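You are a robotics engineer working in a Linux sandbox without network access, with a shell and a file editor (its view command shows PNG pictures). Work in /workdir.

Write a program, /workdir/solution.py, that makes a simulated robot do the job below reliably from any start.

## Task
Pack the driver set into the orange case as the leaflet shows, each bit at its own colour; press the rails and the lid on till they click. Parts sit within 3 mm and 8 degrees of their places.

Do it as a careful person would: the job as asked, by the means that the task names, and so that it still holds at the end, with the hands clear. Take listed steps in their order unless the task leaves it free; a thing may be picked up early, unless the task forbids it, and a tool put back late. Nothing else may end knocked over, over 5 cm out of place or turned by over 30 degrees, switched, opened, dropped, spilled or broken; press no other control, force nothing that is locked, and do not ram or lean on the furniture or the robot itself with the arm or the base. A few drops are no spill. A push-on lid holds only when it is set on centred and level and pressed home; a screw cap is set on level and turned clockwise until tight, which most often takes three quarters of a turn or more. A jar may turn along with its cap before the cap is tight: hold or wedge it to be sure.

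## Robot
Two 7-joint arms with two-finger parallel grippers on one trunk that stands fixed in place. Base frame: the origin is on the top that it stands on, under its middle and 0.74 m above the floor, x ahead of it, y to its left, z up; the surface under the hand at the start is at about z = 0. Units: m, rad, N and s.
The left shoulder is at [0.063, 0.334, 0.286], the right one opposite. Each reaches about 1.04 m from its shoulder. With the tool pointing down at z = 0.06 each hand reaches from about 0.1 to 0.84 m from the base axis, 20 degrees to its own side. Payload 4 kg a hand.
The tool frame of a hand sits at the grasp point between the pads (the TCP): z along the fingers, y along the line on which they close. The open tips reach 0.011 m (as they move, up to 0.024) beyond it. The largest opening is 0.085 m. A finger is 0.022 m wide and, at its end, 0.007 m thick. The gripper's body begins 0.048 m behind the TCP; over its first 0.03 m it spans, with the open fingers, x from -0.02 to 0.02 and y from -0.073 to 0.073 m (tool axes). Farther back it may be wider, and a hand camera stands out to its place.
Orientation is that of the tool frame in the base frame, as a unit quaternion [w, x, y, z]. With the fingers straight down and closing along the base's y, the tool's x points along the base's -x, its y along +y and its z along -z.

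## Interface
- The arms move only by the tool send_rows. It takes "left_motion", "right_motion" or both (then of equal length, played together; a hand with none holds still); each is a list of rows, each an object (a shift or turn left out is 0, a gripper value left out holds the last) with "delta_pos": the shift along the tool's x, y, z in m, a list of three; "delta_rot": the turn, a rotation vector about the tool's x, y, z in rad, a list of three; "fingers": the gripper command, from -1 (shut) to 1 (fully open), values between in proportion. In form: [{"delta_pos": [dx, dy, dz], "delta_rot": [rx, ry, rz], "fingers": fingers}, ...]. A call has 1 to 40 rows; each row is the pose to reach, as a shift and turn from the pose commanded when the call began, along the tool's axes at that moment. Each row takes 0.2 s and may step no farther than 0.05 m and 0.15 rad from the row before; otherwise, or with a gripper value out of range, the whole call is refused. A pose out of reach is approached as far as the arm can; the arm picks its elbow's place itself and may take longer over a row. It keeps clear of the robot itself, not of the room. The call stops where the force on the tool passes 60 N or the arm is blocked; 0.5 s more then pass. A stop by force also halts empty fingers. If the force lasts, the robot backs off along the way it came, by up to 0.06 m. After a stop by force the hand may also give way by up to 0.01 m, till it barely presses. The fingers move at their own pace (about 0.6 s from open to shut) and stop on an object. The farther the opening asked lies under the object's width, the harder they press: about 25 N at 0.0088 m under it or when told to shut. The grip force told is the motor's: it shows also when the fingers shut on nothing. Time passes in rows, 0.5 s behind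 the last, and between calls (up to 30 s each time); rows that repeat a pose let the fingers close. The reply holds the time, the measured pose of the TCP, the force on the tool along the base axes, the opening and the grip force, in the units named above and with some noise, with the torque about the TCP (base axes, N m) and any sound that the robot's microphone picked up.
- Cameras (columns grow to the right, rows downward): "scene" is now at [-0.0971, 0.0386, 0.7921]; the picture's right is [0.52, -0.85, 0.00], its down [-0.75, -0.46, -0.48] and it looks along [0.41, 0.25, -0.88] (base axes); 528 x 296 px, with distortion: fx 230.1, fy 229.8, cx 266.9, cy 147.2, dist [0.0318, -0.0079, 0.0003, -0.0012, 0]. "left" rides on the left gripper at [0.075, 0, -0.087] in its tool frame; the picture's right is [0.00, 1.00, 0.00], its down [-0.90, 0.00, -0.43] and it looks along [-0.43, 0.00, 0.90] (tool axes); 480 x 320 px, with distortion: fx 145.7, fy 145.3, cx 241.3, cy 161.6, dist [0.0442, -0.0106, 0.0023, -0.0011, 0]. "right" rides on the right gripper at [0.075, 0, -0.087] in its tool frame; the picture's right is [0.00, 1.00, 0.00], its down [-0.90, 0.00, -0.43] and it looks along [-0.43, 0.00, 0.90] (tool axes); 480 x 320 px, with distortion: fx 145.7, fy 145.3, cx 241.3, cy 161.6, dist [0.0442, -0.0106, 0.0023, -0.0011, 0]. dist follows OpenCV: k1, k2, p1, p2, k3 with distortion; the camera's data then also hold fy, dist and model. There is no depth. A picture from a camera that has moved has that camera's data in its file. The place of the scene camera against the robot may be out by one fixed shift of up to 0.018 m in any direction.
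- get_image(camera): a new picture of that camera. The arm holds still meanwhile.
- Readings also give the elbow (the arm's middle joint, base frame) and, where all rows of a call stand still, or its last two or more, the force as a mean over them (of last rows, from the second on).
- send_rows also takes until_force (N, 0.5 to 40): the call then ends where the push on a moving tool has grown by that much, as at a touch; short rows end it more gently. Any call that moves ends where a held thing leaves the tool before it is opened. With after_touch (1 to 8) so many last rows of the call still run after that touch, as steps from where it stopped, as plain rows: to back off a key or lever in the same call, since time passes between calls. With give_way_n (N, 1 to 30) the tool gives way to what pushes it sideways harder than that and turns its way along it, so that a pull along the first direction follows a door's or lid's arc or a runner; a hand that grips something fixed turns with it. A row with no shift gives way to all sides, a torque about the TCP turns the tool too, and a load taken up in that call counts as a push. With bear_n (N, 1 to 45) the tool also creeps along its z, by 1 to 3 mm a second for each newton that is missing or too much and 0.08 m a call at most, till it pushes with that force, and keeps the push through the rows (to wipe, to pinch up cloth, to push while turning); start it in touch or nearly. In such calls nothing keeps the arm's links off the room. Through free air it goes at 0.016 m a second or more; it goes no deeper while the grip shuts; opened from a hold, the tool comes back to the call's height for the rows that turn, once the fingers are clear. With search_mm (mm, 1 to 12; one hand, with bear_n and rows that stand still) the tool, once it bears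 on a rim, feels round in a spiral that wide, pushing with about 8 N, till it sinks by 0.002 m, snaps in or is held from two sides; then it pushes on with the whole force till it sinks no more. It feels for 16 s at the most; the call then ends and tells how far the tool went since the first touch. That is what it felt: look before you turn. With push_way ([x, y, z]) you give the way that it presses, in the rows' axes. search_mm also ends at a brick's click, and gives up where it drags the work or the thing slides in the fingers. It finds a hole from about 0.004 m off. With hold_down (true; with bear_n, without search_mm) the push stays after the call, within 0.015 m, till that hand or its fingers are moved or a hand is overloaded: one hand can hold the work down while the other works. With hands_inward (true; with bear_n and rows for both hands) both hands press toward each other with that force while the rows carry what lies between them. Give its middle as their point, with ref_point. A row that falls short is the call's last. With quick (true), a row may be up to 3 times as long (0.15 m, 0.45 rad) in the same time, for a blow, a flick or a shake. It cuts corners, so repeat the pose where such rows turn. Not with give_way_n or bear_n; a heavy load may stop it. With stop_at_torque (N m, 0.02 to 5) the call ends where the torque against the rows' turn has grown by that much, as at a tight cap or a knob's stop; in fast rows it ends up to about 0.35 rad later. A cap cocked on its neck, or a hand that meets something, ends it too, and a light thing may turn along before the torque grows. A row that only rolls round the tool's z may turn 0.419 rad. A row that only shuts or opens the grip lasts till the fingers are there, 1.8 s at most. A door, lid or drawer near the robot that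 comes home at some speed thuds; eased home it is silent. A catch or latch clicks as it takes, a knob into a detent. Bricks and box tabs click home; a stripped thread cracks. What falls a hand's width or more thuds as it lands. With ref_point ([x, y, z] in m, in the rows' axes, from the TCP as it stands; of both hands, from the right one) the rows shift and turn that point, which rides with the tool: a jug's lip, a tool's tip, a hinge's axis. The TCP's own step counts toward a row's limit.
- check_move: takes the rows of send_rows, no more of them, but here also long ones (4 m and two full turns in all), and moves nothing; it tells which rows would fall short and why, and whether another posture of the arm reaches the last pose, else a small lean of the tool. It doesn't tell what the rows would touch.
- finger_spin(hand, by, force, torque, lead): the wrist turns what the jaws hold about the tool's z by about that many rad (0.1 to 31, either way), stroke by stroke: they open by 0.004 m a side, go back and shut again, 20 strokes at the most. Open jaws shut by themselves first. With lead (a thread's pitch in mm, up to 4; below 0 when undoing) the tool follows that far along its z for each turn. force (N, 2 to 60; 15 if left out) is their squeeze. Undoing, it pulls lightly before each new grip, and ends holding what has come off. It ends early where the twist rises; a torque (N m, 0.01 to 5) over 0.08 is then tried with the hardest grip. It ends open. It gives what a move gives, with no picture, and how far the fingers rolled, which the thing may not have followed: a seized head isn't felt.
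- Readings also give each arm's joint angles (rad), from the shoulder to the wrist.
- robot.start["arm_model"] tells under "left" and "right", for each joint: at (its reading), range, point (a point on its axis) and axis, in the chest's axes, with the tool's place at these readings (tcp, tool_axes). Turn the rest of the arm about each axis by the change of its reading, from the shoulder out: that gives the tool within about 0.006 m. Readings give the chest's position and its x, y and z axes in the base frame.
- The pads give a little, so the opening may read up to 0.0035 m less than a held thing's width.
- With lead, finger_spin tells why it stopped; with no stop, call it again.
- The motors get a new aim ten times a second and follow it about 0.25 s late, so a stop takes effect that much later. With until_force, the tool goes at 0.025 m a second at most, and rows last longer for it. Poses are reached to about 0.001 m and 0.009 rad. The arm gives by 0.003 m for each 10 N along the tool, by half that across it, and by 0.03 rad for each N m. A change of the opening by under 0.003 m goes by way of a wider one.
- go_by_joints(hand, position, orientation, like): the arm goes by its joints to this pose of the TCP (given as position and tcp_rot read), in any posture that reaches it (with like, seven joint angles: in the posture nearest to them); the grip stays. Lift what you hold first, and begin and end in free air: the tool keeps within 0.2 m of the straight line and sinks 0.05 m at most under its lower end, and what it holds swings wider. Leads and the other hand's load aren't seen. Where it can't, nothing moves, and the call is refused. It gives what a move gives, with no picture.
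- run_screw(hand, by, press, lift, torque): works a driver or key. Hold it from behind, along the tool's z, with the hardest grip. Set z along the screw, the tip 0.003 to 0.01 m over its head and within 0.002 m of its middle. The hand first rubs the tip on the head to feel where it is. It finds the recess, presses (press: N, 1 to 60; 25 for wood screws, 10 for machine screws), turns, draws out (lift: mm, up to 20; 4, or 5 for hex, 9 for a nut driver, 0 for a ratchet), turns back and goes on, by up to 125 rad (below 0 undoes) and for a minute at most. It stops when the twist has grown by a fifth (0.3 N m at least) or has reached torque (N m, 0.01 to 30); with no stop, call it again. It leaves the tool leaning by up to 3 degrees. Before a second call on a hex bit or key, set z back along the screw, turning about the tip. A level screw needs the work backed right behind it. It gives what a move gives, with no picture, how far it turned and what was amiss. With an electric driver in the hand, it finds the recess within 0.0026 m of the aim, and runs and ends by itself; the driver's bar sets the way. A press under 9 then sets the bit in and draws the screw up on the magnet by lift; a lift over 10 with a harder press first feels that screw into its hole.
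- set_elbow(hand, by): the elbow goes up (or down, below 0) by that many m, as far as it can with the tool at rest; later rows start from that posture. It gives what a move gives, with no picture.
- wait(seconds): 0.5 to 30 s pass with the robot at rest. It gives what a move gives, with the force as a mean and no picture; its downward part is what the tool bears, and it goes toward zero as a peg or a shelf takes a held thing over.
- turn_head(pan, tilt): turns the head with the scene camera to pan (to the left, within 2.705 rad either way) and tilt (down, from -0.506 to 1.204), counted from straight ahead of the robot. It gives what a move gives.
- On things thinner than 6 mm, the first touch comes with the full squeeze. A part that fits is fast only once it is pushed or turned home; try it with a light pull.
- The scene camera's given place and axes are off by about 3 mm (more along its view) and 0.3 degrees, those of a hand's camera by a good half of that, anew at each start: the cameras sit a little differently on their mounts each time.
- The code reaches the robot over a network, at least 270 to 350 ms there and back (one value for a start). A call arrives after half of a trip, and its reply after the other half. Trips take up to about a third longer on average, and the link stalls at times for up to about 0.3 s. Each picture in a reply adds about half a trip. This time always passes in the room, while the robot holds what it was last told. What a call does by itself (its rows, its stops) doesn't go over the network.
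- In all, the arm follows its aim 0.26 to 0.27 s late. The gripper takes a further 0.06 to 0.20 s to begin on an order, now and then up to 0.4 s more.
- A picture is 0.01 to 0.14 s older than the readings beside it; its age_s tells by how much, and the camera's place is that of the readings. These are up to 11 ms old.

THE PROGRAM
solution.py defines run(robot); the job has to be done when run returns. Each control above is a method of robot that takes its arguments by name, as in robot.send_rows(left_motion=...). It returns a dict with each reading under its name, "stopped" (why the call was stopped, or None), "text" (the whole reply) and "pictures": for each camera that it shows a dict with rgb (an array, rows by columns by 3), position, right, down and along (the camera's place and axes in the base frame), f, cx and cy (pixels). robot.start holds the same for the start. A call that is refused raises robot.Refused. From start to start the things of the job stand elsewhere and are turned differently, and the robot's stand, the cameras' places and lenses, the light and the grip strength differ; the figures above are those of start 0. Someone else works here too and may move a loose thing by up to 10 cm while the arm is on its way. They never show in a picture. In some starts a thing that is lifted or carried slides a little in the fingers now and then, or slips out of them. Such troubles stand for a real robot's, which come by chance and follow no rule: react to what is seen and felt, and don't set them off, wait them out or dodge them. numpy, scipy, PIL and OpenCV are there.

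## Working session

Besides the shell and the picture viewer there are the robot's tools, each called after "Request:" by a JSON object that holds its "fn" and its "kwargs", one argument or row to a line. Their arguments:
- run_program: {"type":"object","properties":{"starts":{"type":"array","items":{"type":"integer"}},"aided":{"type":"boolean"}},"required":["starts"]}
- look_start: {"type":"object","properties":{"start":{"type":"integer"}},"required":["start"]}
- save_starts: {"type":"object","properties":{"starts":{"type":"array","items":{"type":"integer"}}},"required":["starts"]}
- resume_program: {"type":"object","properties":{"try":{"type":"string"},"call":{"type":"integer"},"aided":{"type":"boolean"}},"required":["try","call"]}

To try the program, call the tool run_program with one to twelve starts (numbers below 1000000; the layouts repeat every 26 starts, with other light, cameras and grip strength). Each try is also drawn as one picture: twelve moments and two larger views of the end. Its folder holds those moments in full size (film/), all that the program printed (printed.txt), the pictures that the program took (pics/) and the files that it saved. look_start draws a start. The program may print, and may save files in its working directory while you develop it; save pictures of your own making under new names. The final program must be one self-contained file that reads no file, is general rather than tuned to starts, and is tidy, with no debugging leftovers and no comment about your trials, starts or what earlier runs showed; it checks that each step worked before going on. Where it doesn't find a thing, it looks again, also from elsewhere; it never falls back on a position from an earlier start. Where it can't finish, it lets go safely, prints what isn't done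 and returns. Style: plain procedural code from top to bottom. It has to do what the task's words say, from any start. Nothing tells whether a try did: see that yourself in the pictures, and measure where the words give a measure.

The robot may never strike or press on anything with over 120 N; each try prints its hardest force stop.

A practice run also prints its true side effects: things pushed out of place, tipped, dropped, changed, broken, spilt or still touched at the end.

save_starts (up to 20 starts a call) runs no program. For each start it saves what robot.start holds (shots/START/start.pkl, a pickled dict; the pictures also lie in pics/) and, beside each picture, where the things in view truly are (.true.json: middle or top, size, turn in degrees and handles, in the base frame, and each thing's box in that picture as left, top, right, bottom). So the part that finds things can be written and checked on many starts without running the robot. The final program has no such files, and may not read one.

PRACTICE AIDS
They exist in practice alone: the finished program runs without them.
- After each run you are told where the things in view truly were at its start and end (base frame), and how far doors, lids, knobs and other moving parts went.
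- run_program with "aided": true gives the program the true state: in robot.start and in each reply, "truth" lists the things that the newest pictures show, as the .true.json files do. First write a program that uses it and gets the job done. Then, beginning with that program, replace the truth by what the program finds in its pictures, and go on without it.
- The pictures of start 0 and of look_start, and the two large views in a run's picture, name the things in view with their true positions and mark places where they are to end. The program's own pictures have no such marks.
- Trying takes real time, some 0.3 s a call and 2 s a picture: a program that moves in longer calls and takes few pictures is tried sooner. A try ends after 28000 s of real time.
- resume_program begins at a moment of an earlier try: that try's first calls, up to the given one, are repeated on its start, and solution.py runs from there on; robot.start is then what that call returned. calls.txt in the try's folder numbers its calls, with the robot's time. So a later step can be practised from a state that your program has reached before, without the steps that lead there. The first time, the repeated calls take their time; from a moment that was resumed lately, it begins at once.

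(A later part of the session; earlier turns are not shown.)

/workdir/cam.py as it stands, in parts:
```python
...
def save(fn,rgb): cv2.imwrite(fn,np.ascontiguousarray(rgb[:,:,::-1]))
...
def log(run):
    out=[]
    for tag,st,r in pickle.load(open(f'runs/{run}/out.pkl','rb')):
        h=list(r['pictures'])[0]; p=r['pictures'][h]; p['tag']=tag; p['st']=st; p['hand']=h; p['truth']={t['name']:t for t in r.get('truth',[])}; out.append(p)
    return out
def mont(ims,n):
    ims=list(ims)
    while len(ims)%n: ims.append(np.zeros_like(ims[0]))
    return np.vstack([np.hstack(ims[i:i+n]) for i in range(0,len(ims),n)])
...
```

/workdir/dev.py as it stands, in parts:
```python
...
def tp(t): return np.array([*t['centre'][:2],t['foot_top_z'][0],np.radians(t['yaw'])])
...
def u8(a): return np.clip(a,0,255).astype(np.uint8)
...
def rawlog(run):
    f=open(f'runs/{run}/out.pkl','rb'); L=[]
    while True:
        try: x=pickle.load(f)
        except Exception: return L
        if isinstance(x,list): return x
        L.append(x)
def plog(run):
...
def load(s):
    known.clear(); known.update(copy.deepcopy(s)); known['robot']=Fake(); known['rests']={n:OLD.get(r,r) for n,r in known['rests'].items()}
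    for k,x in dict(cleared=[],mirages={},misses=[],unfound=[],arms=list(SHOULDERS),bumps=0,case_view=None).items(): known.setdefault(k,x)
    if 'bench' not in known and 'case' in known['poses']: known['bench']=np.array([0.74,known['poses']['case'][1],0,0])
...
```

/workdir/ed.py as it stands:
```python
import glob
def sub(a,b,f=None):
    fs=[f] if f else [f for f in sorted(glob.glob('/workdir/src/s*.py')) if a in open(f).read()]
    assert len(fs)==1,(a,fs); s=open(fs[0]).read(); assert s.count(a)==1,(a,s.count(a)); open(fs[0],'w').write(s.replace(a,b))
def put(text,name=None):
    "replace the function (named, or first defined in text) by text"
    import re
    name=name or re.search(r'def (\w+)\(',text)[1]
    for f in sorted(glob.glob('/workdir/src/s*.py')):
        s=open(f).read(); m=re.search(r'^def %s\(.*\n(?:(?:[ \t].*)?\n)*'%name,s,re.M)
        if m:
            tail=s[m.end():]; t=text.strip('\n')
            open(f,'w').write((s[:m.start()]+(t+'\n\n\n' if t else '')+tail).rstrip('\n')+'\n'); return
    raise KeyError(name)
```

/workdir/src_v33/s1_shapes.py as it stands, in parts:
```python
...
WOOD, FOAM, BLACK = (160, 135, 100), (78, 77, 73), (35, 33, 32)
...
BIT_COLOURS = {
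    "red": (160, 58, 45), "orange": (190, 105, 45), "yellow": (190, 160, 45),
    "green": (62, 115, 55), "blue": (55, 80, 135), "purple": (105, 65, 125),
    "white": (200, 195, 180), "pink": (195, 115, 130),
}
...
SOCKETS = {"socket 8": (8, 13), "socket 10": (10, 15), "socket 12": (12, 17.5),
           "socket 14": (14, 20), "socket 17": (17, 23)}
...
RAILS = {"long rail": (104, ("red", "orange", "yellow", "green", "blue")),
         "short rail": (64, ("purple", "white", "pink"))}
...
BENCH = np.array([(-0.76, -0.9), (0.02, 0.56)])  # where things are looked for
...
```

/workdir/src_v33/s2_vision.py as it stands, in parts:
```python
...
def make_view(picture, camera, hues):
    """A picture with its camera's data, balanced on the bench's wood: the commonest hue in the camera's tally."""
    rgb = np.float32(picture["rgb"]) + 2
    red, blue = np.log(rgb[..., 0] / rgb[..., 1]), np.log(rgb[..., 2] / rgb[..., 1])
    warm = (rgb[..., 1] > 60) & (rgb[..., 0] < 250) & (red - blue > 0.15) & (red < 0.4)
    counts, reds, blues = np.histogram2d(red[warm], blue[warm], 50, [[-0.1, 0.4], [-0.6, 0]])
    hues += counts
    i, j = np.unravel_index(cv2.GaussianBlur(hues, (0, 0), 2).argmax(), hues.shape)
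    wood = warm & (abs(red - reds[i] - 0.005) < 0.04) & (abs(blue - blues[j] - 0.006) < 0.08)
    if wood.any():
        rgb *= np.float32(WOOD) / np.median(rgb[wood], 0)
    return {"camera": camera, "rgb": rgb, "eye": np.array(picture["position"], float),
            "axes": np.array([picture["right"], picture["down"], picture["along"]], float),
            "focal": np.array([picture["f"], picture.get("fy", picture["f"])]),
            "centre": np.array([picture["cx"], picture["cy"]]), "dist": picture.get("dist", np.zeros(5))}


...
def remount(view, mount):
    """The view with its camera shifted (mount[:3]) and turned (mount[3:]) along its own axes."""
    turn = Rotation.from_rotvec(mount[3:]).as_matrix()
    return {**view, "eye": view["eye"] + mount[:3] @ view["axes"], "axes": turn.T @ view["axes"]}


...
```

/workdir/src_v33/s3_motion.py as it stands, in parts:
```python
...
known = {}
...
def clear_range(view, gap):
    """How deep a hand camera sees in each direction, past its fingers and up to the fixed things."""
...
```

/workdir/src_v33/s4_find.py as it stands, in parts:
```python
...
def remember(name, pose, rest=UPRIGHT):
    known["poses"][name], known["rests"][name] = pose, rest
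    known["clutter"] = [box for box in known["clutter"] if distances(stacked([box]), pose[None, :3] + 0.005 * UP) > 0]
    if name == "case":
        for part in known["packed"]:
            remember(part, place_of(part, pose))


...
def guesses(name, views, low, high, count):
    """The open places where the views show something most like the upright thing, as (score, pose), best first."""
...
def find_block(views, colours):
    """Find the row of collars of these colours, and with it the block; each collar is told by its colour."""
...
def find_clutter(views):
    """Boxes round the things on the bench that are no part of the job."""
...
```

```bash
cd /workdir && export OMP_NUM_THREADS=1 && python - <<'E'
from dev import *
L=rawlog('035_start15604'); print(' '.join('%d%s:%s'%(i,p['hand'][0],p['stack'][8:12]) for i,p in enumerate(L) if i<30))
for i in (4,7,10,13,16):
    a=np.float32(L[i]['rgb'])[:170].reshape(-1,3); w=(a[:,0]>1.12*a[:,2])&(a[:,0]<1.35*a[:,1]); a=a[w]
    print(i,'B pct',np.percentile(a[:,2],[10,50,90]),[(b,np.median(a[abs(a[:,2]-b)<4],0).astype(int).tolist()[:2]) for b in (100,130,150,170,190,210) if (abs(a[:,2]-b)<4).sum()>30])
E
grep -n "^def find_heading" -A75 src/s2_vision.py | cut -d- -f2- | head -80
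```

```text
0s: 1s:look 2s:look 3r:surv 4r:surv 5r:surv 6r:surv 7r:surv 8r:surv 9r:surv 10r:surv 11r:surv 12r:surv 13r:surv 14r:surv 15r:surv 16r:surv 17l:surv 18l:surv 19l:surv 20l:surv 21l:cali 22l:cali 23l:cali 24l:cali 25r:cali 26r:cali 27r:cali 28r:cali 29r:find
4 B pct [123. 184. 213.] [(100, [180, 145]), (130, [212, 175]), (150, [236, 197]), (170, [253, 236]), (190, [255, 255]), (210, [255, 255])]
7 B pct [ 71. 145. 190.] [(100, [192, 152]), (130, [181, 161]), (150, [247, 203]), (170, [255, 229]), (190, [255, 253]), (210, [255, 245])]
10 B pct [ 90. 163. 204.] [(100, [158, 131]), (130, [224, 182]), (150, [241, 200]), (170, [254, 229]), (190, [255, 253]), (210, [255, 255])]
13 B pct [108. 161. 190.] [(100, [158, 130]), (130, [187, 165]), (150, [239, 200]), (170, [253, 230]), (190, [255, 253]), (210, [251, 240])]
16 B pct [127. 175. 197.] [(100, [147, 128]), (130, [183, 161]), (150, [215, 190]), (170, [252, 232]), (190, [255, 254]), (210, [255, 255])]
324:def find_heading(view):
    """The base's pose if it faced the wall, which runs the way that most of the long edges in the view do."""
    def straightness(pose):
        colours, shown = sample(view, to_world(pose, raster((-0.6, -1.5), (1, 1.5), 0, 0.01)))
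        steps = np.clip(np.diff(np.log(colours + 10) @ [(1, 3), (0, 0), (0, -3)], axis=1), -0.15, 0.15)
        return ((steps * (shown[:, 1:] & shown[:, :-1])[..., None]).sum(0) ** 2).sum()

    return max(pose_grid(np.zeros(4), [0], [0], np.arange(-1.1, 1.1, 0.015)), key=straightness)


def leaflet_contrast(views, poses, width):
    """How well a leaning white sheet shows at each pose: the middle of its front edge, x pointing to its back."""
    def border(inset):
        along, up = np.linspace(-0.2, 0.2, 14), np.linspace(0.02, 0.3, 10)
        spots = [(y, inset) for y in along] + [(y, 0.32 - inset) for y in along]
        spots += [(side * (0.21 - inset), s) for s in up for side in (-1, 1)]
        return np.array([(s * np.sin(LEAFLET_LEAN), y, s * np.cos(LEAFLET_LEAN)) for y, s in spots])

    return border_contrast(views, poses, border(width), border(-width), 2)


def refine_leaflet(views, pose):
    for width in (0.012, 0.004, 0.004):
        near = pose_grid(pose, *[width * np.linspace(-5, 5, 15)] * 2, width * np.linspace(-10, 10, 9))
        pose = near[leaflet_contrast(views, near, width).argmax()]
    return pose


def find_leaflets(views, heading):
    poses = pose_grid(heading, np.arange(0.2, 0.66, 0.015), np.arange(-1.1, 1.1, 0.015), np.linspace(-0.24, 0.24, 7))
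    scores = leaflet_contrast(views, poses, 0.015)
    leaflets = []
    while scores.max() > 0.45:
        leaflets.append(refine_leaflet(views, poses[scores.argmax()]))
        scores[abs(to_local(leaflets[-1], poses[:, :3])[:, 1]) < 0.4] = 0
    return leaflets


def find_wall(views, heading, leaflets):
    """Pose of the foot of the wall that lies ahead of a pose, behind the leaflets."""
    nearest = max([to_local(heading, pose[:3])[0] + 0.17 for pose in leaflets], default=0.4)
    line = np.c_[np.zeros(80), np.linspace(-1.2, 1.2, 80), np.zeros(80)]
    poses = pose_grid(heading, np.arange(nearest, nearest + 0.2, 0.004), [0], [0])
    return poses[border_contrast(views, poses, line - (0.008, 0, 0), line + (0.008, 0, 0), 0).argmax()]
```

```bash
cd /workdir && export OMP_NUM_THREADS=1 && python - <<'E'
from ed import *
sub('''    """A picture with its camera's data, balanced on the bench's wood: the commonest hue in the camera's tally."""''','''    """A picture with its camera's data, balanced on the bench's wood: the commonest hue in the camera's tally.

    Where the wood is overexposed, its red and green are made up from its blue.
    """''')
sub('''    wood = warm & (abs(red - reds[i] - 0.005) < 0.04) & (abs(blue - blues[j] - 0.006) < 0.08)
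    if wood.any():
        rgb *= np.float32(WOOD) / np.median(rgb[wood], 0)
''','''    tint = np.exp(np.float32([reds[i] + 0.005, 0, blues[j] + 0.006]))
    restored = np.where(rgb < 250, rgb, np.maximum(rgb, rgb[..., 2:] * tint / tint[2]))
    errors = abs(np.log(restored / restored[..., 1:2] / tint))
    wood = (rgb[..., 1] > 60) & (rgb[..., 1] < 250) & (errors[..., 0] < 0.04) & (errors[..., 2] < 0.08)
    if wood.any():
        level = np.median(restored[wood], 0)
        rgb = np.where(rgb[..., 2:] < 1.35 * level[2], restored, rgb) * np.float32(WOOD) / level
''')
E
cat > t84.py <<'E'
from dev import *
np.set_printoptions(precision=3)
r=sys.argv[1]; V=plog(r); T={}
for v in V[:60]:
    for k,t in v['truth'].items(): T.setdefault(k,t)
last=[v for v in V if v['stack'].startswith('explore')][-1]; load(last['state'])
views=[remount({**v,'range':clear_range(v,0.03)},known['mounts'][v['camera']]) for v in V if v['stack'].startswith('explore>survey')]
for n in list(known['poses']):
    if n!='case': del known['poses'][n]
for name in ("lid", *RAILS, "ratchet", "driver"):
    for s, pose in guesses(name, views, *BENCH, 4)[:1]: remember(name, pose); print(name,'%.2f'%s,end=' ')
find_block(views,list(BIT_COLOURS)); print({n:round(1000*np.hypot(*(p-tp(T[n]))[:2])) for n,p in known['poses'].items() if n in T})
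for n in [*SOCKETS,'extension']: remember(n,tp(T[n]))
print([np.r_[b[0][:2],2*b[2]].round(2).tolist() for b in find_clutter(views)])
save('tmp/a.png',mont([u8(V[k]['rgb'][:200]) for k in (4,7,13,16)],2))
E
python t84.py 035_start15604
```

```text
lid 0.44 long rail 0.25 short rail 0.57 ratchet 0.64 driver 0.60 {'case': 0, 'lid': 1, 'long rail': 81, 'short rail': 1, 'ratchet': 0, 'driver': 1, 'block': 1, 'yellow': 3, 'purple': 2, 'red': 2, 'pink': 1, 'blue': 1, 'orange': 2, 'white': 2, 'green': 2}
[[0.31, -0.81, 0.03, 0.04, 0.11], [0.31, -0.74, 0.02, 0.03, 0.02], [0.34, -0.74, 0.02, 0.03, 0.04], [0.33, -0.67, 0.02, 0.02, 0.06], [0.29, -0.58, 0.05, 0.05, 0.09], [0.23, -0.35, 0.06, 0.11, 0.05], [0.31, -0.2, 0.02, 0.03, 0.03], [0.23, -0.16, 0.12, 0.11, 0.12], [0.08, 0.1, 0.04, 0.01, 0.04], [0.46, 0.16, 0.01, 0.04, 0.06], [0.12, 0.19, 0.03, 0.03, 0.05], [0.56, 0.37, 0.24, 0.29, 0.14]]
```

View /workdir/tmp/a.png

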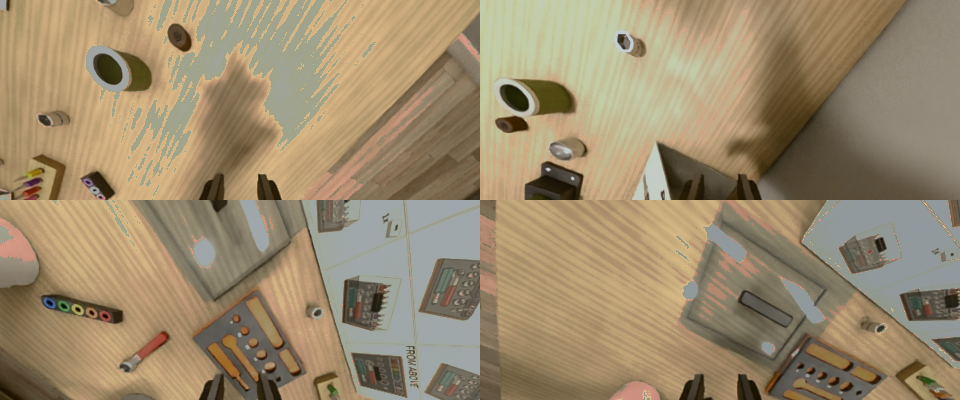

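```bash
cd /workdir && ls && wc -l src/s*.py && cmp <(cat src_v33/s*.py) solution.py && echo same_as_v33; diff -r src src_v33; cat endview.py; cat endfilm.py
```

```text
cam.py
cr.py
dev.py
ed.py
endfilm.py
endview.py
ev.py
ex.sh
exp3.py
exp4.py
exp5.py
expo.py
fell.py
harness.py
inject.py
inject2.py
lib0.py
lib1.py
lib2.py
lint.py
ln.sh
mk23.py
mk26.py
mk40.py
pics
pk.py
reg.py
runs
seg.py
shots
sl.py
sm.sh
solution.py
src
src_v15
src_v19
src_v23
src_v25
src_v26
src_v32
src_v33
start0
sum9.py
t1.py
t10.py
t11.py
t12.py
t13.py
t14.py
t15.py
t16.py
t17.py
t18.py
t19.py
t2.py
t20.py
t21.py
t22.py
t23.py
t24.py
t25.py
t27.py
t28.py
t29.py
t3.py
t30.py
t31.py
t32.py
t33.py
t34.py
t35.py
t36.py
t37.py
t38.py
t39.py
t4.py
t40.py
t41.py
t42.py
t43.py
t44.py
t45.py
t46.py
t47.py
t48.py
t49.py
t5.py
t50.py
t51.py
t52.py
t53.py
t54.py
t55.py
t56.py
t57.py
t58.py
t59.py
t6.py
t60.py
t61.py
t62.py
t63.py
t64.py
t65.py
t66.py
t67.py
t68.py
t69.py
t7.py
t70.py
t71.py
t72.py
t73.py
t74.py
t75.py
t76.py
t77.py
t78.py
t79.py
t8.py
t80.py
t81.py
t82.py
t83.py
t84.py
t9.py
test_ho.py
tmp
up.py
vw.py
wd.py
   140 src/s1_shapes.py
   374 src/s2_vision.py
   309 src/s3_motion.py
   591 src/s4_find.py
   230 src/s5_plan.py
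   394 src/s6_job.py
  2038 total
same_as_v33
diff -r src/s2_vision.py src_v33/s2_vision.py
43,46c43
<     """A picture with its camera's data, balanced on the bench's wood: the commonest hue in the camera's tally.
< 
<     Where the wood is overexposed, its red and green are made up from its blue.
<     """
---
>     """A picture with its camera's data, balanced on the bench's wood: the commonest hue in the camera's tally."""
53,56c50
<     tint = np.exp(np.float32([reds[i] + 0.005, 0, blues[j] + 0.006]))
<     restored = np.where(rgb < 250, rgb, np.maximum(rgb, rgb[..., 2:] * tint / tint[2]))
<     errors = abs(np.log(restored / restored[..., 1:2] / tint))
<     wood = (rgb[..., 1] > 60) & (rgb[..., 1] < 250) & (errors[..., 0] < 0.04) & (errors[..., 2] < 0.08)
---
>     wood = warm & (abs(red - reds[i] - 0.005) < 0.04) & (abs(blue - blues[j] - 0.006) < 0.08)
58,59c52
<         level = np.median(restored[wood], 0)
<         rgb = np.where(rgb[..., 2:] < 1.35 * level[2], restored, rgb) * np.float32(WOOD) / level
---
>         rgb *= np.float32(WOOD) / np.median(rgb[wood], 0)
from dev import *
import json
from PIL import Image
# endview.py run start:x,y,yaw ... : the packed case before the lid, and the end of the film
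ims=[]
for a in sys.argv[2:]:
    s,c=a.split(':'); x,y,w=map(float,c.split(',')); case=np.array([x,y,0,np.radians(w)]); d=f'runs/{sys.argv[1]}_start{s}'
    best=None
    for f in sorted(glob.glob(d+'/pics/*.json'),key=lambda f:int(f.split('/')[-1].split('_')[0]))[:-1][::-1]:
        p={k:np.array(v) if isinstance(v,list) else v for k,v in json.load(open(f)).items()}
        if np.hypot(*(p['position']-case[:3])[:2])<0.1:
            p['rgb']=np.array(Image.open(f[:-4]+'png').convert('RGB')); v=make_view(p,'left',np.zeros((50,50))); v['rgb']=np.float32(p['rgb']); break
    a=u8(sample(v,to_world(case,raster((-0.11,-0.085),(0.1099,0.0949),0.03,0.001)))[0])[::-1].copy(); cv2.putText(a,s,(2,12),0,0.4,(255,255,255))
    e=np.array(Image.open(sorted(glob.glob(d+'/film/11_*'))[0]).convert('RGB')); b=np.array(Image.open(sorted(glob.glob(d+'/film/00_*'))[0]).convert('RGB'))
    ims.append(a)
save('tmp/a.png',mont(ims,4))
from dev import *
from PIL import Image
ims=[]
for d in sorted(glob.glob(f'runs/{sys.argv[1]}_*')):
    a=cv2.resize(np.array(Image.open(glob.glob(d+'/film/11_*')[0]).convert('RGB'))[130:260,215:425],None,fx=1.5,fy=1.5,interpolation=cv2.INTER_CUBIC); cv2.putText(a,d.split('start')[1],(2,12),0,0.4,(255,255,255)); ims.append(a)
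save('tmp/b.png',mont(ims,4))
```

```bash
cd /workdir && cat src/s1_shapes.py src_v33/s2_vision.py
```

```text
"""Pack the driver set into the orange case and press the lid on."""
import contextlib
import functools
import itertools
import re

import cv2
import numpy as np
from scipy.ndimage import percentile_filter
from scipy.optimize import least_squares, linear_sum_assignment
from scipy.spatial.transform import Rotation

# ---------------------------------------------------------------- the things
# A pose is (x, y, z of the foot, yaw). Shapes are given in mm, all else in m.

WOOD, FOAM, BLACK = (160, 135, 100), (78, 77, 73), (35, 33, 32)
ORANGE, SHADE, STEEL = (205, 115, 58), (30, 14, 6), (160, 158, 150)
RED, TEAL = (175, 58, 46), (45, 100, 90)
MIRRORED, GREY = (130, 110, 82), (128, 122, 112)  # steel that mirrors the bench, and the room
BIT_COLOURS = {
    "red": (160, 58, 45), "orange": (190, 105, 45), "yellow": (190, 160, 45),
    "green": (62, 115, 55), "blue": (55, 80, 135), "purple": (105, 65, 125),
    "white": (200, 195, 180), "pink": (195, 115, 130),
}
# socket: (width across the flats of its hole, outer diameter)
SOCKETS = {"socket 8": (8, 13), "socket 10": (10, 15), "socket 12": (12, 17.5),
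           "socket 14": (14, 20), "socket 17": (17, 23)}
# rail: (length, its colours from the square end to the round one)
RAILS = {"long rail": (104, ("red", "orange", "yellow", "green", "blue")),
         "short rail": (64, ("purple", "white", "pink"))}
# In the leaflet's order: part -> (what takes it, x, y, z of its foot there, depth of the pocket)
PLACES = {
    "long rail": ("case", -36.5, 54, 10, 10), "short rail": ("case", 56, 54, 10, 10),
    "ratchet": ("case", 0, -19, 14, 6), "driver": ("case", -1, -52, 14, 6),
    "socket 8": ("case", -76, 16, 10, 10), "socket 10": ("case", -50, 16, 10, 10),
    "socket 12": ("case", -22, 16, 10, 10), "socket 14": ("case", 8, 16, 10, 10),
    "socket 17": ("case", 41, 16, 10, 10), "extension": ("case", 74, 16, 10, 10),
    "red": ("long rail", -40, 0, 10, 12), "orange": ("long rail", -20, 0, 10, 12),
    "yellow": ("long rail", 0, 0, 10, 12), "green": ("long rail", 20, 0, 10, 12),
    "blue": ("long rail", 40, 0, 10, 12), "purple": ("short rail", -20, 0, 10, 12),
    "white": ("short rail", 0, 0, 10, 12), "pink": ("short rail", 20, 0, 10, 12),
    "lid": ("case", 0, 0, 10, 10),
}
CASE_HALVES = np.array([0.098, 0.075])
CATCHES = {"long rail": (7, 11, 16), "short rail": (7, 11, 16), "lid": (22, 30, 38, 45)}  # forces to press them with


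def oblong(x0, x1, width, y=0):
    return np.array([(x0, y - width / 2), (x1, y - width / 2), (x1, y + width / 2), (x0, y + width / 2)])


def disc(x, diameter, y=0, sides=24):
    turn = np.arange(sides) * 2 * np.pi / sides
    return np.c_[x + diameter / 2 * np.cos(turn), y + diameter / 2 * np.sin(turn)]


def tongue(x0, x1, width, y=0):
    """An oblong whose end at x1 is bevelled."""
    return np.r_[oblong(x0, x1 - 0.25 * width, width, y), oblong(x0, x1, 0.45 * width, y)]


def prism(outline, *levels):
    return np.vstack([np.c_[outline, np.full(len(outline), z)] for z in levels]) / 1000


def rod(x0, x1, diameter, z, sides=16):
    return prism(disc(0, diameter, z, sides), x0, x1)[:, [2, 0, 1]]


def corners_of(solids):
    return np.vstack([solid[1] for solid in solids])


def build_shapes():
    """Each thing as convex solids in painting order: (colour, corners[, a rim it is seen through])."""
    pockets = [(tongue(-89, 16.5, 21.5, 54), 10), (tongue(23.5, 89, 21.5, 54), 10), (disc(74, 12.5, 16), 10),
               (disc(-50, 27, -19), 14), (np.r_[oblong(-45, -40, 13.5, -19), tongue(50, 63.5, 17, -19)], 14),
               (oblong(-65, 21, 21.5, -52), 14), (oblong(0, 62, 9.5, -52), 14)]
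    pockets += [(disc(PLACES[name][1], outer + 1.5, 16), 10) for name, (_, outer) in SOCKETS.items()]
    shapes = {"case": [((150, 70, 20), prism(oblong(-98, 98, 150), 0, 10)),
                       (ORANGE, prism(oblong(-98, 98, 150), 10)),
                       (BLACK, prism(oblong(-94.5, 94.5, 143), 10, 20)),
                       (FOAM, prism(oblong(-94.5, 94.5, 143), 20))]}
    shapes["case"] += [(SHADE, prism(outline, 20)) for outline, _ in pockets]
    shapes["case"] += [(ORANGE, prism(outline, floor), prism(outline, 20)) for outline, floor in pockets]
    for name, (length, colours) in RAILS.items():
        body = tongue(-length / 2, length / 2, 20)
        shapes[name] = [(BLACK, prism(body, 0, 22)), ((58, 55, 50), prism(body, 22))]
        for colour in colours:
            shapes[name] += [(BIT_COLOURS[colour], prism(disc(PLACES[colour][1], 16.5), 22)),
                             (BLACK, prism(disc(PLACES[colour][1], 8.5), 22))]
    shapes["ratchet"] = [(STEEL, prism(oblong(-45, -9, 10.5), 15)), (STEEL, prism(disc(-50, 24.5), 16)),
                         (RED, prism(tongue(-9, 62.5, 13.5), 0, 16)), (FOAM, prism(disc(-50, 17), 16)),
                         (STEEL, prism(oblong(-53.3, -46.7, 6.6), 24))]
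    shapes["driver"] = [(STEEL, rod(20, 62, 8, 11)),
                        (TEAL, np.r_[rod(-59, 17, 25, 11, 6), rod(-62, 20, 18, 11, 6)])]
    for name, (flats, outer) in SOCKETS.items():
        shapes[name] = [(MIRRORED, prism(disc(0, outer), 0, 27)), (STEEL, prism(disc(0, outer), 27)),
                        ((50, 46, 40), prism(disc(0, 1.06 * flats), 27)), (STEEL, prism(disc(0, outer)[::-1], 0))]
    shapes["extension"] = [(WOOD, prism(disc(0, 13), 0, 30)), (STEEL, prism(disc(0, 13), 30)),
                           (STEEL, prism(disc(0, 7.5), 30, 54))]
    for name, colour in BIT_COLOURS.items():
        shapes[name] = [(WOOD, prism(disc(0, 7), 0, 13)),
                        ([0.55 * value for value in colour], np.r_[prism(disc(0, 10.5), 13), prism(disc(0, 12), 30)]),
                        (colour, prism(disc(0, 12), 30)),
                        (MIRRORED, np.r_[prism(disc(0, 6.5), 30, 36), prism(disc(0, 4), 50)])]
    shapes["block"] = [(WOOD, prism(oblong(-108, 108, 44), 0, 18))]
    shapes["lid"] = [((118, 110, 85), prism(oblong(-98, 98, 150), 0, 68)),
                     ((55, 50, 38), prism(oblong(-98, 98, 150), 0)), ((110, 99, 72), prism(oblong(-95, 95, 144), 0)),
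                     ((50, 48, 46), prism(oblong(-36, 36, 14), 68, 91))]
    return shapes


def build_fallen_shapes():
    """The things once they have fallen: steel mirrors the room, not the bench, and the lid shows only its handle."""
    shapes = build_shapes()
    shapes["lid"] = [(BLACK, prism(oblong(-36, 36, 14), 68, 91)), (FOAM, prism(oblong(-36, 36, 14), 91))]
    shapes["extension"] = [(GREY, prism(disc(0, 10.5), 0, 12)), (GREY, prism(disc(0, 13), 13, 30)),
                           (GREY, prism(disc(0, 7.5), 30, 54))]
    shapes["ratchet"] = [(STEEL, prism(oblong(-53.3, -46.7, 6.6), 16, 24)),
                         (STEEL, prism(oblong(-45, -9, 10.5), 1, 15)), (STEEL, prism(disc(-50, 24.5), 0, 16)),
                         (RED, prism(tongue(-9, 62.5, 13.5), 0, 16))]
    for name, (flats, outer) in SOCKETS.items():
        ring = disc(0, outer, sides=12)
        band = [np.r_[prism(ring[[k - 1, k]], 11.2), prism(ring[[k, k - 1]], 12.8)] for k in range(12)]
        shapes[name] = [(GREY, prism(ring, 0, 27)), ((50, 46, 40), prism(disc(0, 1.06 * flats), 27))]
        shapes[name] += [((70, 85, 125), facet) for facet in band]
    for name, colour in BIT_COLOURS.items():
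        shapes[name] = [(GREY, prism(disc(0, 6.8), 0, 14)), (GREY, prism(disc(0, 4.8), 32, 50)),
                        (colour, prism(disc(0, 12), 13.5, 32))]
    return shapes


SHAPES, FALLEN_SHAPES = build_shapes(), build_fallen_shapes()
LEAFLET_LEAN = 0.61
# Areas of the bench by two corners, counted from the foot of the wall behind the case, with x into the wall.
BENCH = np.array([(-0.76, -0.9), (0.02, 0.56)])  # where things are looked for
SURVEYED = np.array([(-0.59, -0.63), (-0.17, 0.45)])  # the camera's places that show all of that
SPARE = np.array([(-0.66, -0.5), (-0.22, 0.3)])  # where a part may be set down
TALLEST = 0.145  # height to keep above where the bench has not been seen yet

# ---------------------------------------------------------------- geometry


def wrap(angle):
    return (angle + np.pi) % (2 * np.pi) - np.pi


def about_z(yaw):
    c, s = np.cos(yaw), np.sin(yaw)
    return np.array([[c, -s, 0], [s, c, 0], [0, 0, 1]])


def to_world(pose, points):
    return np.asarray(points) @ about_z(pose[3]).T + pose[:3]


def to_local(pose, points):
    return (np.asarray(points) - pose[:3]) @ about_z(pose[3])


def moved(solids, shift, axes):
    return [(colour, *[points @ axes.T + shift for points in corners]) for colour, *corners in solids]


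def raster(low, high, level, cell):
    """Points of a level plane between two corners; columns run along x and rows along y."""
    x, y = np.meshgrid(np.arange(low[0], high[0], cell), np.arange(low[1], high[1], cell))
    return np.dstack([x, y, np.full_like(x, level)])


# ---------------------------------------------------------------- pictures


def features(rgb):
    """Lightness, red against green and yellow against blue; each is zero on lit wood."""
    red, green, blue = np.moveaxis(np.float32(rgb) / np.float32(WOOD), -1, 0)
    root = np.sqrt((red + 2 * green + blue) / 4 + 0.1)
    return np.stack([root - np.float32(1.1 ** 0.5), (red - green) / root, ((red + green) / 2 - blue) / root], -1)


def make_view(picture, camera, hues):
    """A picture with its camera's data, balanced on the bench's wood: the commonest hue in the camera's tally."""
    rgb = np.float32(picture["rgb"]) + 2
    red, blue = np.log(rgb[..., 0] / rgb[..., 1]), np.log(rgb[..., 2] / rgb[..., 1])
    warm = (rgb[..., 1] > 60) & (rgb[..., 0] < 250) & (red - blue > 0.15) & (red < 0.4)
    counts, reds, blues = np.histogram2d(red[warm], blue[warm], 50, [[-0.1, 0.4], [-0.6, 0]])
    hues += counts
    i, j = np.unravel_index(cv2.GaussianBlur(hues, (0, 0), 2).argmax(), hues.shape)
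    wood = warm & (abs(red - reds[i] - 0.005) < 0.04) & (abs(blue - blues[j] - 0.006) < 0.08)
    if wood.any():
        rgb *= np.float32(WOOD) / np.median(rgb[wood], 0)
    return {"camera": camera, "rgb": rgb, "eye": np.array(picture["position"], float),
            "axes": np.array([picture["right"], picture["down"], picture["along"]], float),
            "focal": np.array([picture["f"], picture.get("fy", picture["f"])]),
            "centre": np.array([picture["cx"], picture["cy"]]), "dist": picture.get("dist", np.zeros(5))}


def matte(view):
    """The view with the highlights on steel dimmed to plain grey."""
    return {**view, "rgb": view["rgb"] / np.maximum(view["rgb"].min(-1, keepdims=True) / GREY[2], 1)}


def remount(view, mount):
    """The view with its camera shifted (mount[:3]) and turned (mount[3:]) along its own axes."""
    turn = Rotation.from_rotvec(mount[3:]).as_matrix()
    return {**view, "eye": view["eye"] + mount[:3] @ view["axes"], "axes": turn.T @ view["axes"]}


def project(view, points):
    """Pixels of points, and whether the picture shows them."""
    ahead = (points - view["eye"]) @ view["axes"].T
    depth = np.maximum(ahead[..., 2], 1e-3)
    x, y = np.clip(ahead[..., 0] / depth, -1.8, 1.8), np.clip(ahead[..., 1] / depth, -1.3, 1.3)
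    k1, k2, p1, p2, k3 = view["dist"]
    r = x * x + y * y
    gain = 1 + r * (k1 + r * (k2 + r * k3))
    pixels = np.stack([x * gain + 2 * p1 * x * y + p2 * (r + 2 * x * x),
                       y * gain + p1 * (r + 2 * y * y) + 2 * p2 * x * y], -1) * view["focal"] + view["centre"]
    rows, columns = view["rgb"].shape[:2]
    shown = ((pixels > 1) & (pixels < (columns - 2, rows - 2))).all(-1)
    if "range" in view:
        shown &= depth < view["range"][np.int32((y + 1.31) * 50), np.int32((x + 1.81) * 50)]
    return np.float32(pixels), shown


def sample(view, points):
    pixels, shown = project(view, points)
    return np.maximum(cv2.remap(view["rgb"], pixels, None, cv2.INTER_CUBIC), 0), shown


def cast(points, eye, level):
    """Where points appear on a level plane when seen from the eye; those about as high as the eye are kept near."""
    shifts = (points - eye)[:, :2] * ((points[:, 2] - level) / np.maximum(eye[2] - points[:, 2], 0.001))[:, None]
    return points[:, :2] + np.clip(shifts, -0.12, 0.12)


def faces_away(corners, eye):
    """Whether a solid is a flat face, with its corners anticlockwise, that shows its back to the eye."""
    normal = np.cross(corners[1] - corners[0], corners[2] - corners[0])
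    return abs((corners - corners[0]) @ normal).max() < 1e-15 and (eye - corners[0]) @ normal < 0


def paint(solids, eye, plane, ground=WOOD):
    """How solids look from the eye, drawn on a raster of their own frame."""
    cell = plane[0, 1, 0] - plane[0, 0, 0]
    canvas = np.full((3 * plane.shape[0], 3 * plane.shape[1], 3), ground, np.uint8)
    for colour, *corners in solids:
        if faces_away(corners[0], eye):
            continue
        hulls = [cv2.convexHull(np.float32((cast(c, eye, plane[0, 0, 2]) - plane[0, 0, :2]) * 3 / cell + 1))
                 for c in corners]
        hull = hulls[0] if len(hulls) == 1 else cv2.intersectConvexConvex(*hulls)[1]
        if hull is not None and (abs(hull) < 1e5).all():
            cv2.fillPoly(canvas, [np.int32(np.round(hull))], colour)
    return cv2.resize(np.float32(canvas), plane.shape[1::-1], interpolation=cv2.INTER_AREA)


def match_edges(view, solids, pose, reach, ground=WOOD):
    """Slide the painted thing's edges across the picture's, up to `reach` pixels to each side.

    Gives for each edge point its place and normal, the ray along which it was found and how alike it looked.
    """
    eye = to_local(pose, view["eye"])
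    corners = corners_of(solids)
    level = corners[:, 2].mean()
    cell = np.linalg.norm(eye - (0, 0, level)) / view["focal"][0] / 3
    outline = cast(corners, eye, level)
    half, slide = 6, int(3 * reach)
    plane = raster(outline.min(0) - 12 * cell, outline.max(0) + 12 * cell, level, cell)
    drawing = paint(solids, eye, plane, ground)
    rows, columns = np.nonzero(cv2.Canny(np.uint8(drawing), 30, 60))
    rows, columns = (found[::1 + len(found) // 900] if len(found) else [0] for found in (rows, columns))
    sharp = cv2.GaussianBlur(drawing, (0, 0), 1.2)
    gx, gy = (cv2.Sobel(sharp, -1, *order)[rows, columns] for order in ((1, 0), (0, 1)))
    angle = np.arctan2(2 * (gx * gy).sum(1), (gx * gx - gy * gy).sum(1)) / 2
    normals = np.c_[np.cos(angle), np.sin(angle), 0 * angle]
    points = plane[rows, columns]
    lines = points[:, None] + normals[:, None] * cell * np.arange(-half - slide, half + slide + 1)[:, None]
    cells = np.float32((lines[:, slide:-slide, :2] - plane[0, 0, :2]) / cell)
    blurred = cv2.GaussianBlur(drawing, (0, 0), 1.8)
    expected = np.diff(features(cv2.remap(blurred, cells, None, cv2.INTER_LINEAR)), axis=1)
    colours, shown = sample(view, to_world(pose, lines))
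    seen = np.lib.stride_tricks.sliding_window_view(np.diff(features(colours), axis=1), 2 * half, axis=1)
    power = (expected ** 2).sum((1, 2))[:, None] + 1e-9
    alike = np.einsum("nkc,nsck->ns", expected, seen) / np.sqrt(power * ((seen ** 2).sum((2, 3)) + 0.1 * power))
    shifts = np.arange(-slide, slide + 1)
    best = (alike * (1 - 0.3 * (shifts / slide) ** 2))[:, 1:-1].argmax(1) + 1
    before, peak, after = (alike[np.arange(len(best)), best + k] for k in (-1, 0, 1))
    shift = shifts[best] + np.clip((after - before) / np.maximum(4 * peak - 2 * before - 2 * after, 1e-6), -1, 1)
    rays = (to_world(pose, points + normals * cell * shift[:, None]) - view["eye"]) @ view["axes"].T
    keep = shown.all(1)
    return {"points": points[keep], "normals": normals[keep], "rays": rays[keep], "pixel": 3 * cell,
            "weights": np.clip(2 * peak[keep] - 0.8, 0, 1), "alike": alike[keep, slide], "share": keep.mean()}


def edge_errors(view, edges, pose):
    """Weighted distances, in pixels, of matched edges from where the pose puts them."""
    eye = to_local(pose, view["eye"])
    rays = edges["rays"] @ view["axes"] @ about_z(pose[3])
    found = eye + rays * ((edges["points"][:, 2] - eye[2]) / rays[:, 2])[:, None]
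    return edges["weights"] * ((found - edges["points"]) * edges["normals"]).sum(1) / edges["pixel"]


def fit(views, solids, pose, free=(0, 1, 3), ground=WOOD, reaches=(4, 2, 1)):
    """Refine the free entries of a pose on the views; also tell how well the thing matches there (up to 1)."""
    pose = np.array(pose, float)
    steps = np.diag([0.001, 0.001, 0.001, 0.02])[list(free)]
    for reach in reaches:
        matches = [match_edges(view, solids, pose, reach, ground) for view in views]

        def errors(change):
            return np.concatenate([edge_errors(view, edges, pose + change @ steps)
                                   for view, edges in zip(views, matches)] + [0.1 * change])

        pose = pose + least_squares(errors, np.zeros(len(free)), loss="soft_l1", f_scale=0.3, ftol=1e-4).x @ steps
    alike = np.concatenate([edges["alike"] for edges in matches])
    return pose, alike.mean() if max(edges["share"] for edges in matches) > 0.2 else 0.0


def fit_mount(views, solids, pose):
    """The error of a hand camera's mount that makes its views of one thing agree."""
    steps = np.array([0.001, 0.001, 0.0005, 0.02] + [0.002] * 3 + [0.003] * 3)
    values = np.r_[pose, np.zeros(6)]
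    prior = np.array([0, 0, 10, 0, 1, 1, 1, 1, 1, 1])
    for reach in (5, 2, 1):
        matches = [match_edges(remount(view, values[4:]), solids, values[:4], reach) for view in views]

        def errors(scaled):
            trial = scaled * steps
            return np.concatenate([edge_errors(remount(view, trial[4:]), edges, trial[:4])
                                   for view, edges in zip(views, matches)] + [prior * scaled])

        values = least_squares(errors, values / steps, loss="soft_l1", f_scale=0.3).x * steps
    return values[4:], values[:4]


def preference(view, pose, corners, first, second):
    """By how much the view, round these corners, is more like the first solids than the second; 0 if out of sight."""
    eye, level = to_local(pose, view["eye"]), corners[:, 2].mean()
    outline = cast(corners, eye, level)
    plane = raster(outline.min(0) - 0.004, outline.max(0) + 0.004, level, 0.001)
    colours, shown = sample(view, to_world(pose, plane))
    drawings = [cv2.GaussianBlur(paint(solids, eye, plane), (0, 0), 1) for solids in (first, second)]
    images = features([colours] + drawings)
    weights = cv2.GaussianBlur(np.float32(np.linalg.norm(images[1] - images[2], axis=-1) > 0.05), (0, 0), 1.5)
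    if weights[shown].sum() <= weights.sum() / 2:
        return 0.0
    values = images[:, shown] - np.average(images[:, shown], 1, weights[shown])[:, None]
    values = (values * np.sqrt(weights[shown, None])).reshape(3, -1)
    values /= np.linalg.norm(values, axis=1, keepdims=True) + 0.001
    return values[0] @ (values[1] - values[2])


def light_and_tint(rgb):
    mean = np.float32(rgb).mean(-1, keepdims=True)
    return np.log(mean[..., 0] + 10), (rgb - mean) / (mean + 30)


def passes_for(seen, colour, darker=-0.75, lighter=0.7):
    """How well, up to 1, the lights and tints seen pass for a colour that may be shaded, lit or faded."""
    (light, tint), (own_light, own_tint) = seen, light_and_tint(colour)
    strength = np.linalg.norm(own_tint, axis=-1) + 1e-6
    fading = np.clip((tint * own_tint).sum(-1) / strength ** 2, 0.6, 1.5)
    off_tint = np.linalg.norm(tint - fading[..., None] * own_tint, axis=-1) / (0.09 + 0.15 * strength)
    off_light = (light - np.clip(light, own_light + darker, own_light + lighter)) / 0.1
    return np.exp(-(off_tint ** 2 + off_light ** 2) / 2)


def material(colour):
    """0 for grey, 1 for black and 2 for anything coloured."""
    return 2 if np.ptp(colour) > 20 else int(max(colour) < 70)


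def evidence(view, plane, scene, solids):
    """For each material of the solids, how much better it explains the view than the scene does, on a plane."""
    colours, shown = sample(view, plane)
    seen, expected = light_and_tint(colours), cv2.GaussianBlur(paint(scene, view["eye"], plane), (0, 0), 0.7)
    usual = np.max([passes_for(seen, np.roll(expected, shift, (0, 1)), darker=-1.2)
                    for shift in itertools.product((-1, 0, 1), repeat=2)], 0)
    for ground in (FOAM, WOOD):
        plain = (abs(expected - ground) < 2).all(-1) & shown
        if plain.sum() > 100:
            lit = np.median(colours[plain], 0)
            usual[plain] = (2 * passes_for(seen, lit, 0, 0) + 0.6 * passes_for(seen, lit, -1.5, 0))[plain]
    tints = {colour for colour, _ in solids if material(colour) == 2} or [GREY]
    own = [passes_for(seen, GREY), passes_for(seen, BLACK, -2, 0.4), np.max([passes_for(seen, c) for c in tints], 0)]
    if solids[0][0] == BLACK:  # black plastic in the light looks just like the foam
        usual, own[:2] = np.minimum(usual, 0.85), [passes_for(seen, FOAM, -2, 0.5)] * 2
    return np.float32((np.log((np.dstack(own) + 0.1) / (usual[..., None] + 0.1)) - 0.2) * shown[..., None])


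def mosaic(views, plane):
    """The plane's colours, each taken from the views that see it most steeply, and where any does."""
    total, weights = np.float32(WOOD) * 1e-6, 1e-6
    for view in views:
        colours, shown = sample(view, plane)
        offset = view["eye"] - plane
        steep = offset[..., 2] / np.linalg.norm(offset, axis=-1)
        weight = cv2.blur(np.float32(cv2.erode(np.uint8(shown), np.ones((9, 9)))), (9, 9)) * steep ** 16
        total, weights = total + colours * weight[..., None], weights + weight[..., None]
    return np.float32(total / weights), weights[..., 0] > 1e-4


def detail(rgb, width):
    values = features(rgb)
    return values - cv2.GaussianBlur(values, (0, 0), width)


def likeness_map(views, solids, plane, yaws, ground=WOOD):
    """How much each place of the plane looks like the thing from above, and at which of the yaws."""
    cell = plane[0, 1, 0] - plane[0, 0, 0]
    eye = np.array([0, 0, np.median([view["eye"][2] for view in views])])
    size = np.linalg.norm(cast(corners_of(solids), eye, plane[0, 0, 2]), axis=1).max()
    half = int(size / cell) + 5
    patch = raster([-half * cell] * 2, [(half + 0.5) * cell] * 2, plane[0, 0, 2], cell)
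    colours, known = mosaic(views, plane)
    image = cv2.copyMakeBorder(detail(colours, 4), *[half] * 4, cv2.BORDER_CONSTANT)
    energy = (image ** 2).sum(-1)
    maps = []
    for yaw in yaws:
        template = detail(cv2.GaussianBlur(paint(moved(solids, 0, about_z(yaw)), eye, patch, ground), (0, 0), 0.8), 4)
        power = (template ** 2).sum(-1)
        support = cv2.dilate(np.float32(power > 0.004 * power.max()), np.ones((3, 3)))
        maps.append(cv2.matchTemplate(image, template, cv2.TM_CCORR) / np.sqrt(
            power.sum() * (cv2.matchTemplate(energy, support, cv2.TM_CCORR) + 0.2 * power.sum())))
    return np.max(maps, 0) * known, np.array(yaws)[np.argmax(maps, 0)]


def oddity_map(views, plane, levels):
    """How surely something small stands at each place: at these levels it stands out in all views."""
    total, weights = 0, 0.15
    for view in views:
        rgb = np.uint8(np.clip(0.8 * cv2.GaussianBlur(view["rgb"], (0, 0), 0.8), 0, 255))
        odd = np.linalg.norm((features(rgb) - features(cv2.medianBlur(rgb, 19))) * (0.5, 1, 1), axis=-1)
        odd = np.float32(cv2.GaussianBlur(odd, (0, 0), 0.8))
        values, shown = zip(*[sample({**view, "rgb": odd}, plane + level * UP) for level in levels])
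        weight = np.all(shown, 0) * (view["eye"][2] / np.linalg.norm(view["eye"] - plane, axis=-1)) ** 5
        total, weights = total + weight * np.log(np.mean(values, 0) / 0.01 + 0.3), weights + weight
    values = cv2.GaussianBlur(np.float32(total / weights), (0, 0), 1)
    ring = cv2.circle(np.zeros((21, 21), np.uint8), (10, 10), 10, 1)
    return values - percentile_filter(values, 85, footprint=ring) / 2


def border_contrast(views, poses, inside, outside, channel):
    """For each pose, how much brighter one colour channel is at the inside points than at the outside ones."""
    turns = np.array([about_z(yaw) for yaw in poses[:, 3]])
    total, count = 0, 0.2 * len(inside)
    for view in views:
        (bright, shown), (dim, also) = (sample(view, poses[:, None, :3] + points @ turns.transpose(0, 2, 1))
                                        for points in (inside, outside))
        step = np.log((bright[..., channel] + 10) / (dim[..., channel] + 10))
        total = total + (np.clip(step, -0.1, 0.25) * (shown & also)).sum(1)
        count = count + (shown & also).sum(1)
    return total / count / 0.25


def pose_grid(origin, xs, ys, yaws):
    """Poses at these shifts and turns from a pose."""
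    steps = np.array(list(itertools.product(xs, ys, [0], yaws)))
    return np.c_[to_world(origin, steps[:, :3]), origin[3] + steps[:, 3]]


def find_heading(view):
    """The base's pose if it faced the wall, which runs the way that most of the long edges in the view do."""
    def straightness(pose):
        colours, shown = sample(view, to_world(pose, raster((-0.6, -1.5), (1, 1.5), 0, 0.01)))
        steps = np.clip(np.diff(np.log(colours + 10) @ [(1, 3), (0, 0), (0, -3)], axis=1), -0.15, 0.15)
        return ((steps * (shown[:, 1:] & shown[:, :-1])[..., None]).sum(0) ** 2).sum()

    return max(pose_grid(np.zeros(4), [0], [0], np.arange(-1.1, 1.1, 0.015)), key=straightness)


def leaflet_contrast(views, poses, width):
    """How well a leaning white sheet shows at each pose: the middle of its front edge, x pointing to its back."""
    def border(inset):
        along, up = np.linspace(-0.2, 0.2, 14), np.linspace(0.02, 0.3, 10)
        spots = [(y, inset) for y in along] + [(y, 0.32 - inset) for y in along]
        spots += [(side * (0.21 - inset), s) for s in up for side in (-1, 1)]
        return np.array([(s * np.sin(LEAFLET_LEAN), y, s * np.cos(LEAFLET_LEAN)) for y, s in spots])

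    return border_contrast(views, poses, border(width), border(-width), 2)


def refine_leaflet(views, pose):
    for width in (0.012, 0.004, 0.004):
        near = pose_grid(pose, *[width * np.linspace(-5, 5, 15)] * 2, width * np.linspace(-10, 10, 9))
        pose = near[leaflet_contrast(views, near, width).argmax()]
    return pose


def find_leaflets(views, heading):
    poses = pose_grid(heading, np.arange(0.2, 0.66, 0.015), np.arange(-1.1, 1.1, 0.015), np.linspace(-0.24, 0.24, 7))
    scores = leaflet_contrast(views, poses, 0.015)
    leaflets = []
    while scores.max() > 0.45:
        leaflets.append(refine_leaflet(views, poses[scores.argmax()]))
        scores[abs(to_local(leaflets[-1], poses[:, :3])[:, 1]) < 0.4] = 0
    return leaflets


def find_wall(views, heading, leaflets):
    """Pose of the foot of the wall that lies ahead of a pose, behind the leaflets."""
    nearest = max([to_local(heading, pose[:3])[0] + 0.17 for pose in leaflets], default=0.4)
    line = np.c_[np.zeros(80), np.linspace(-1.2, 1.2, 80), np.zeros(80)]
    poses = pose_grid(heading, np.arange(nearest, nearest + 0.2, 0.004), [0], [0])
    return poses[border_contrast(views, poses, line - (0.008, 0, 0), line + (0.008, 0, 0), 0).argmax()]
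```

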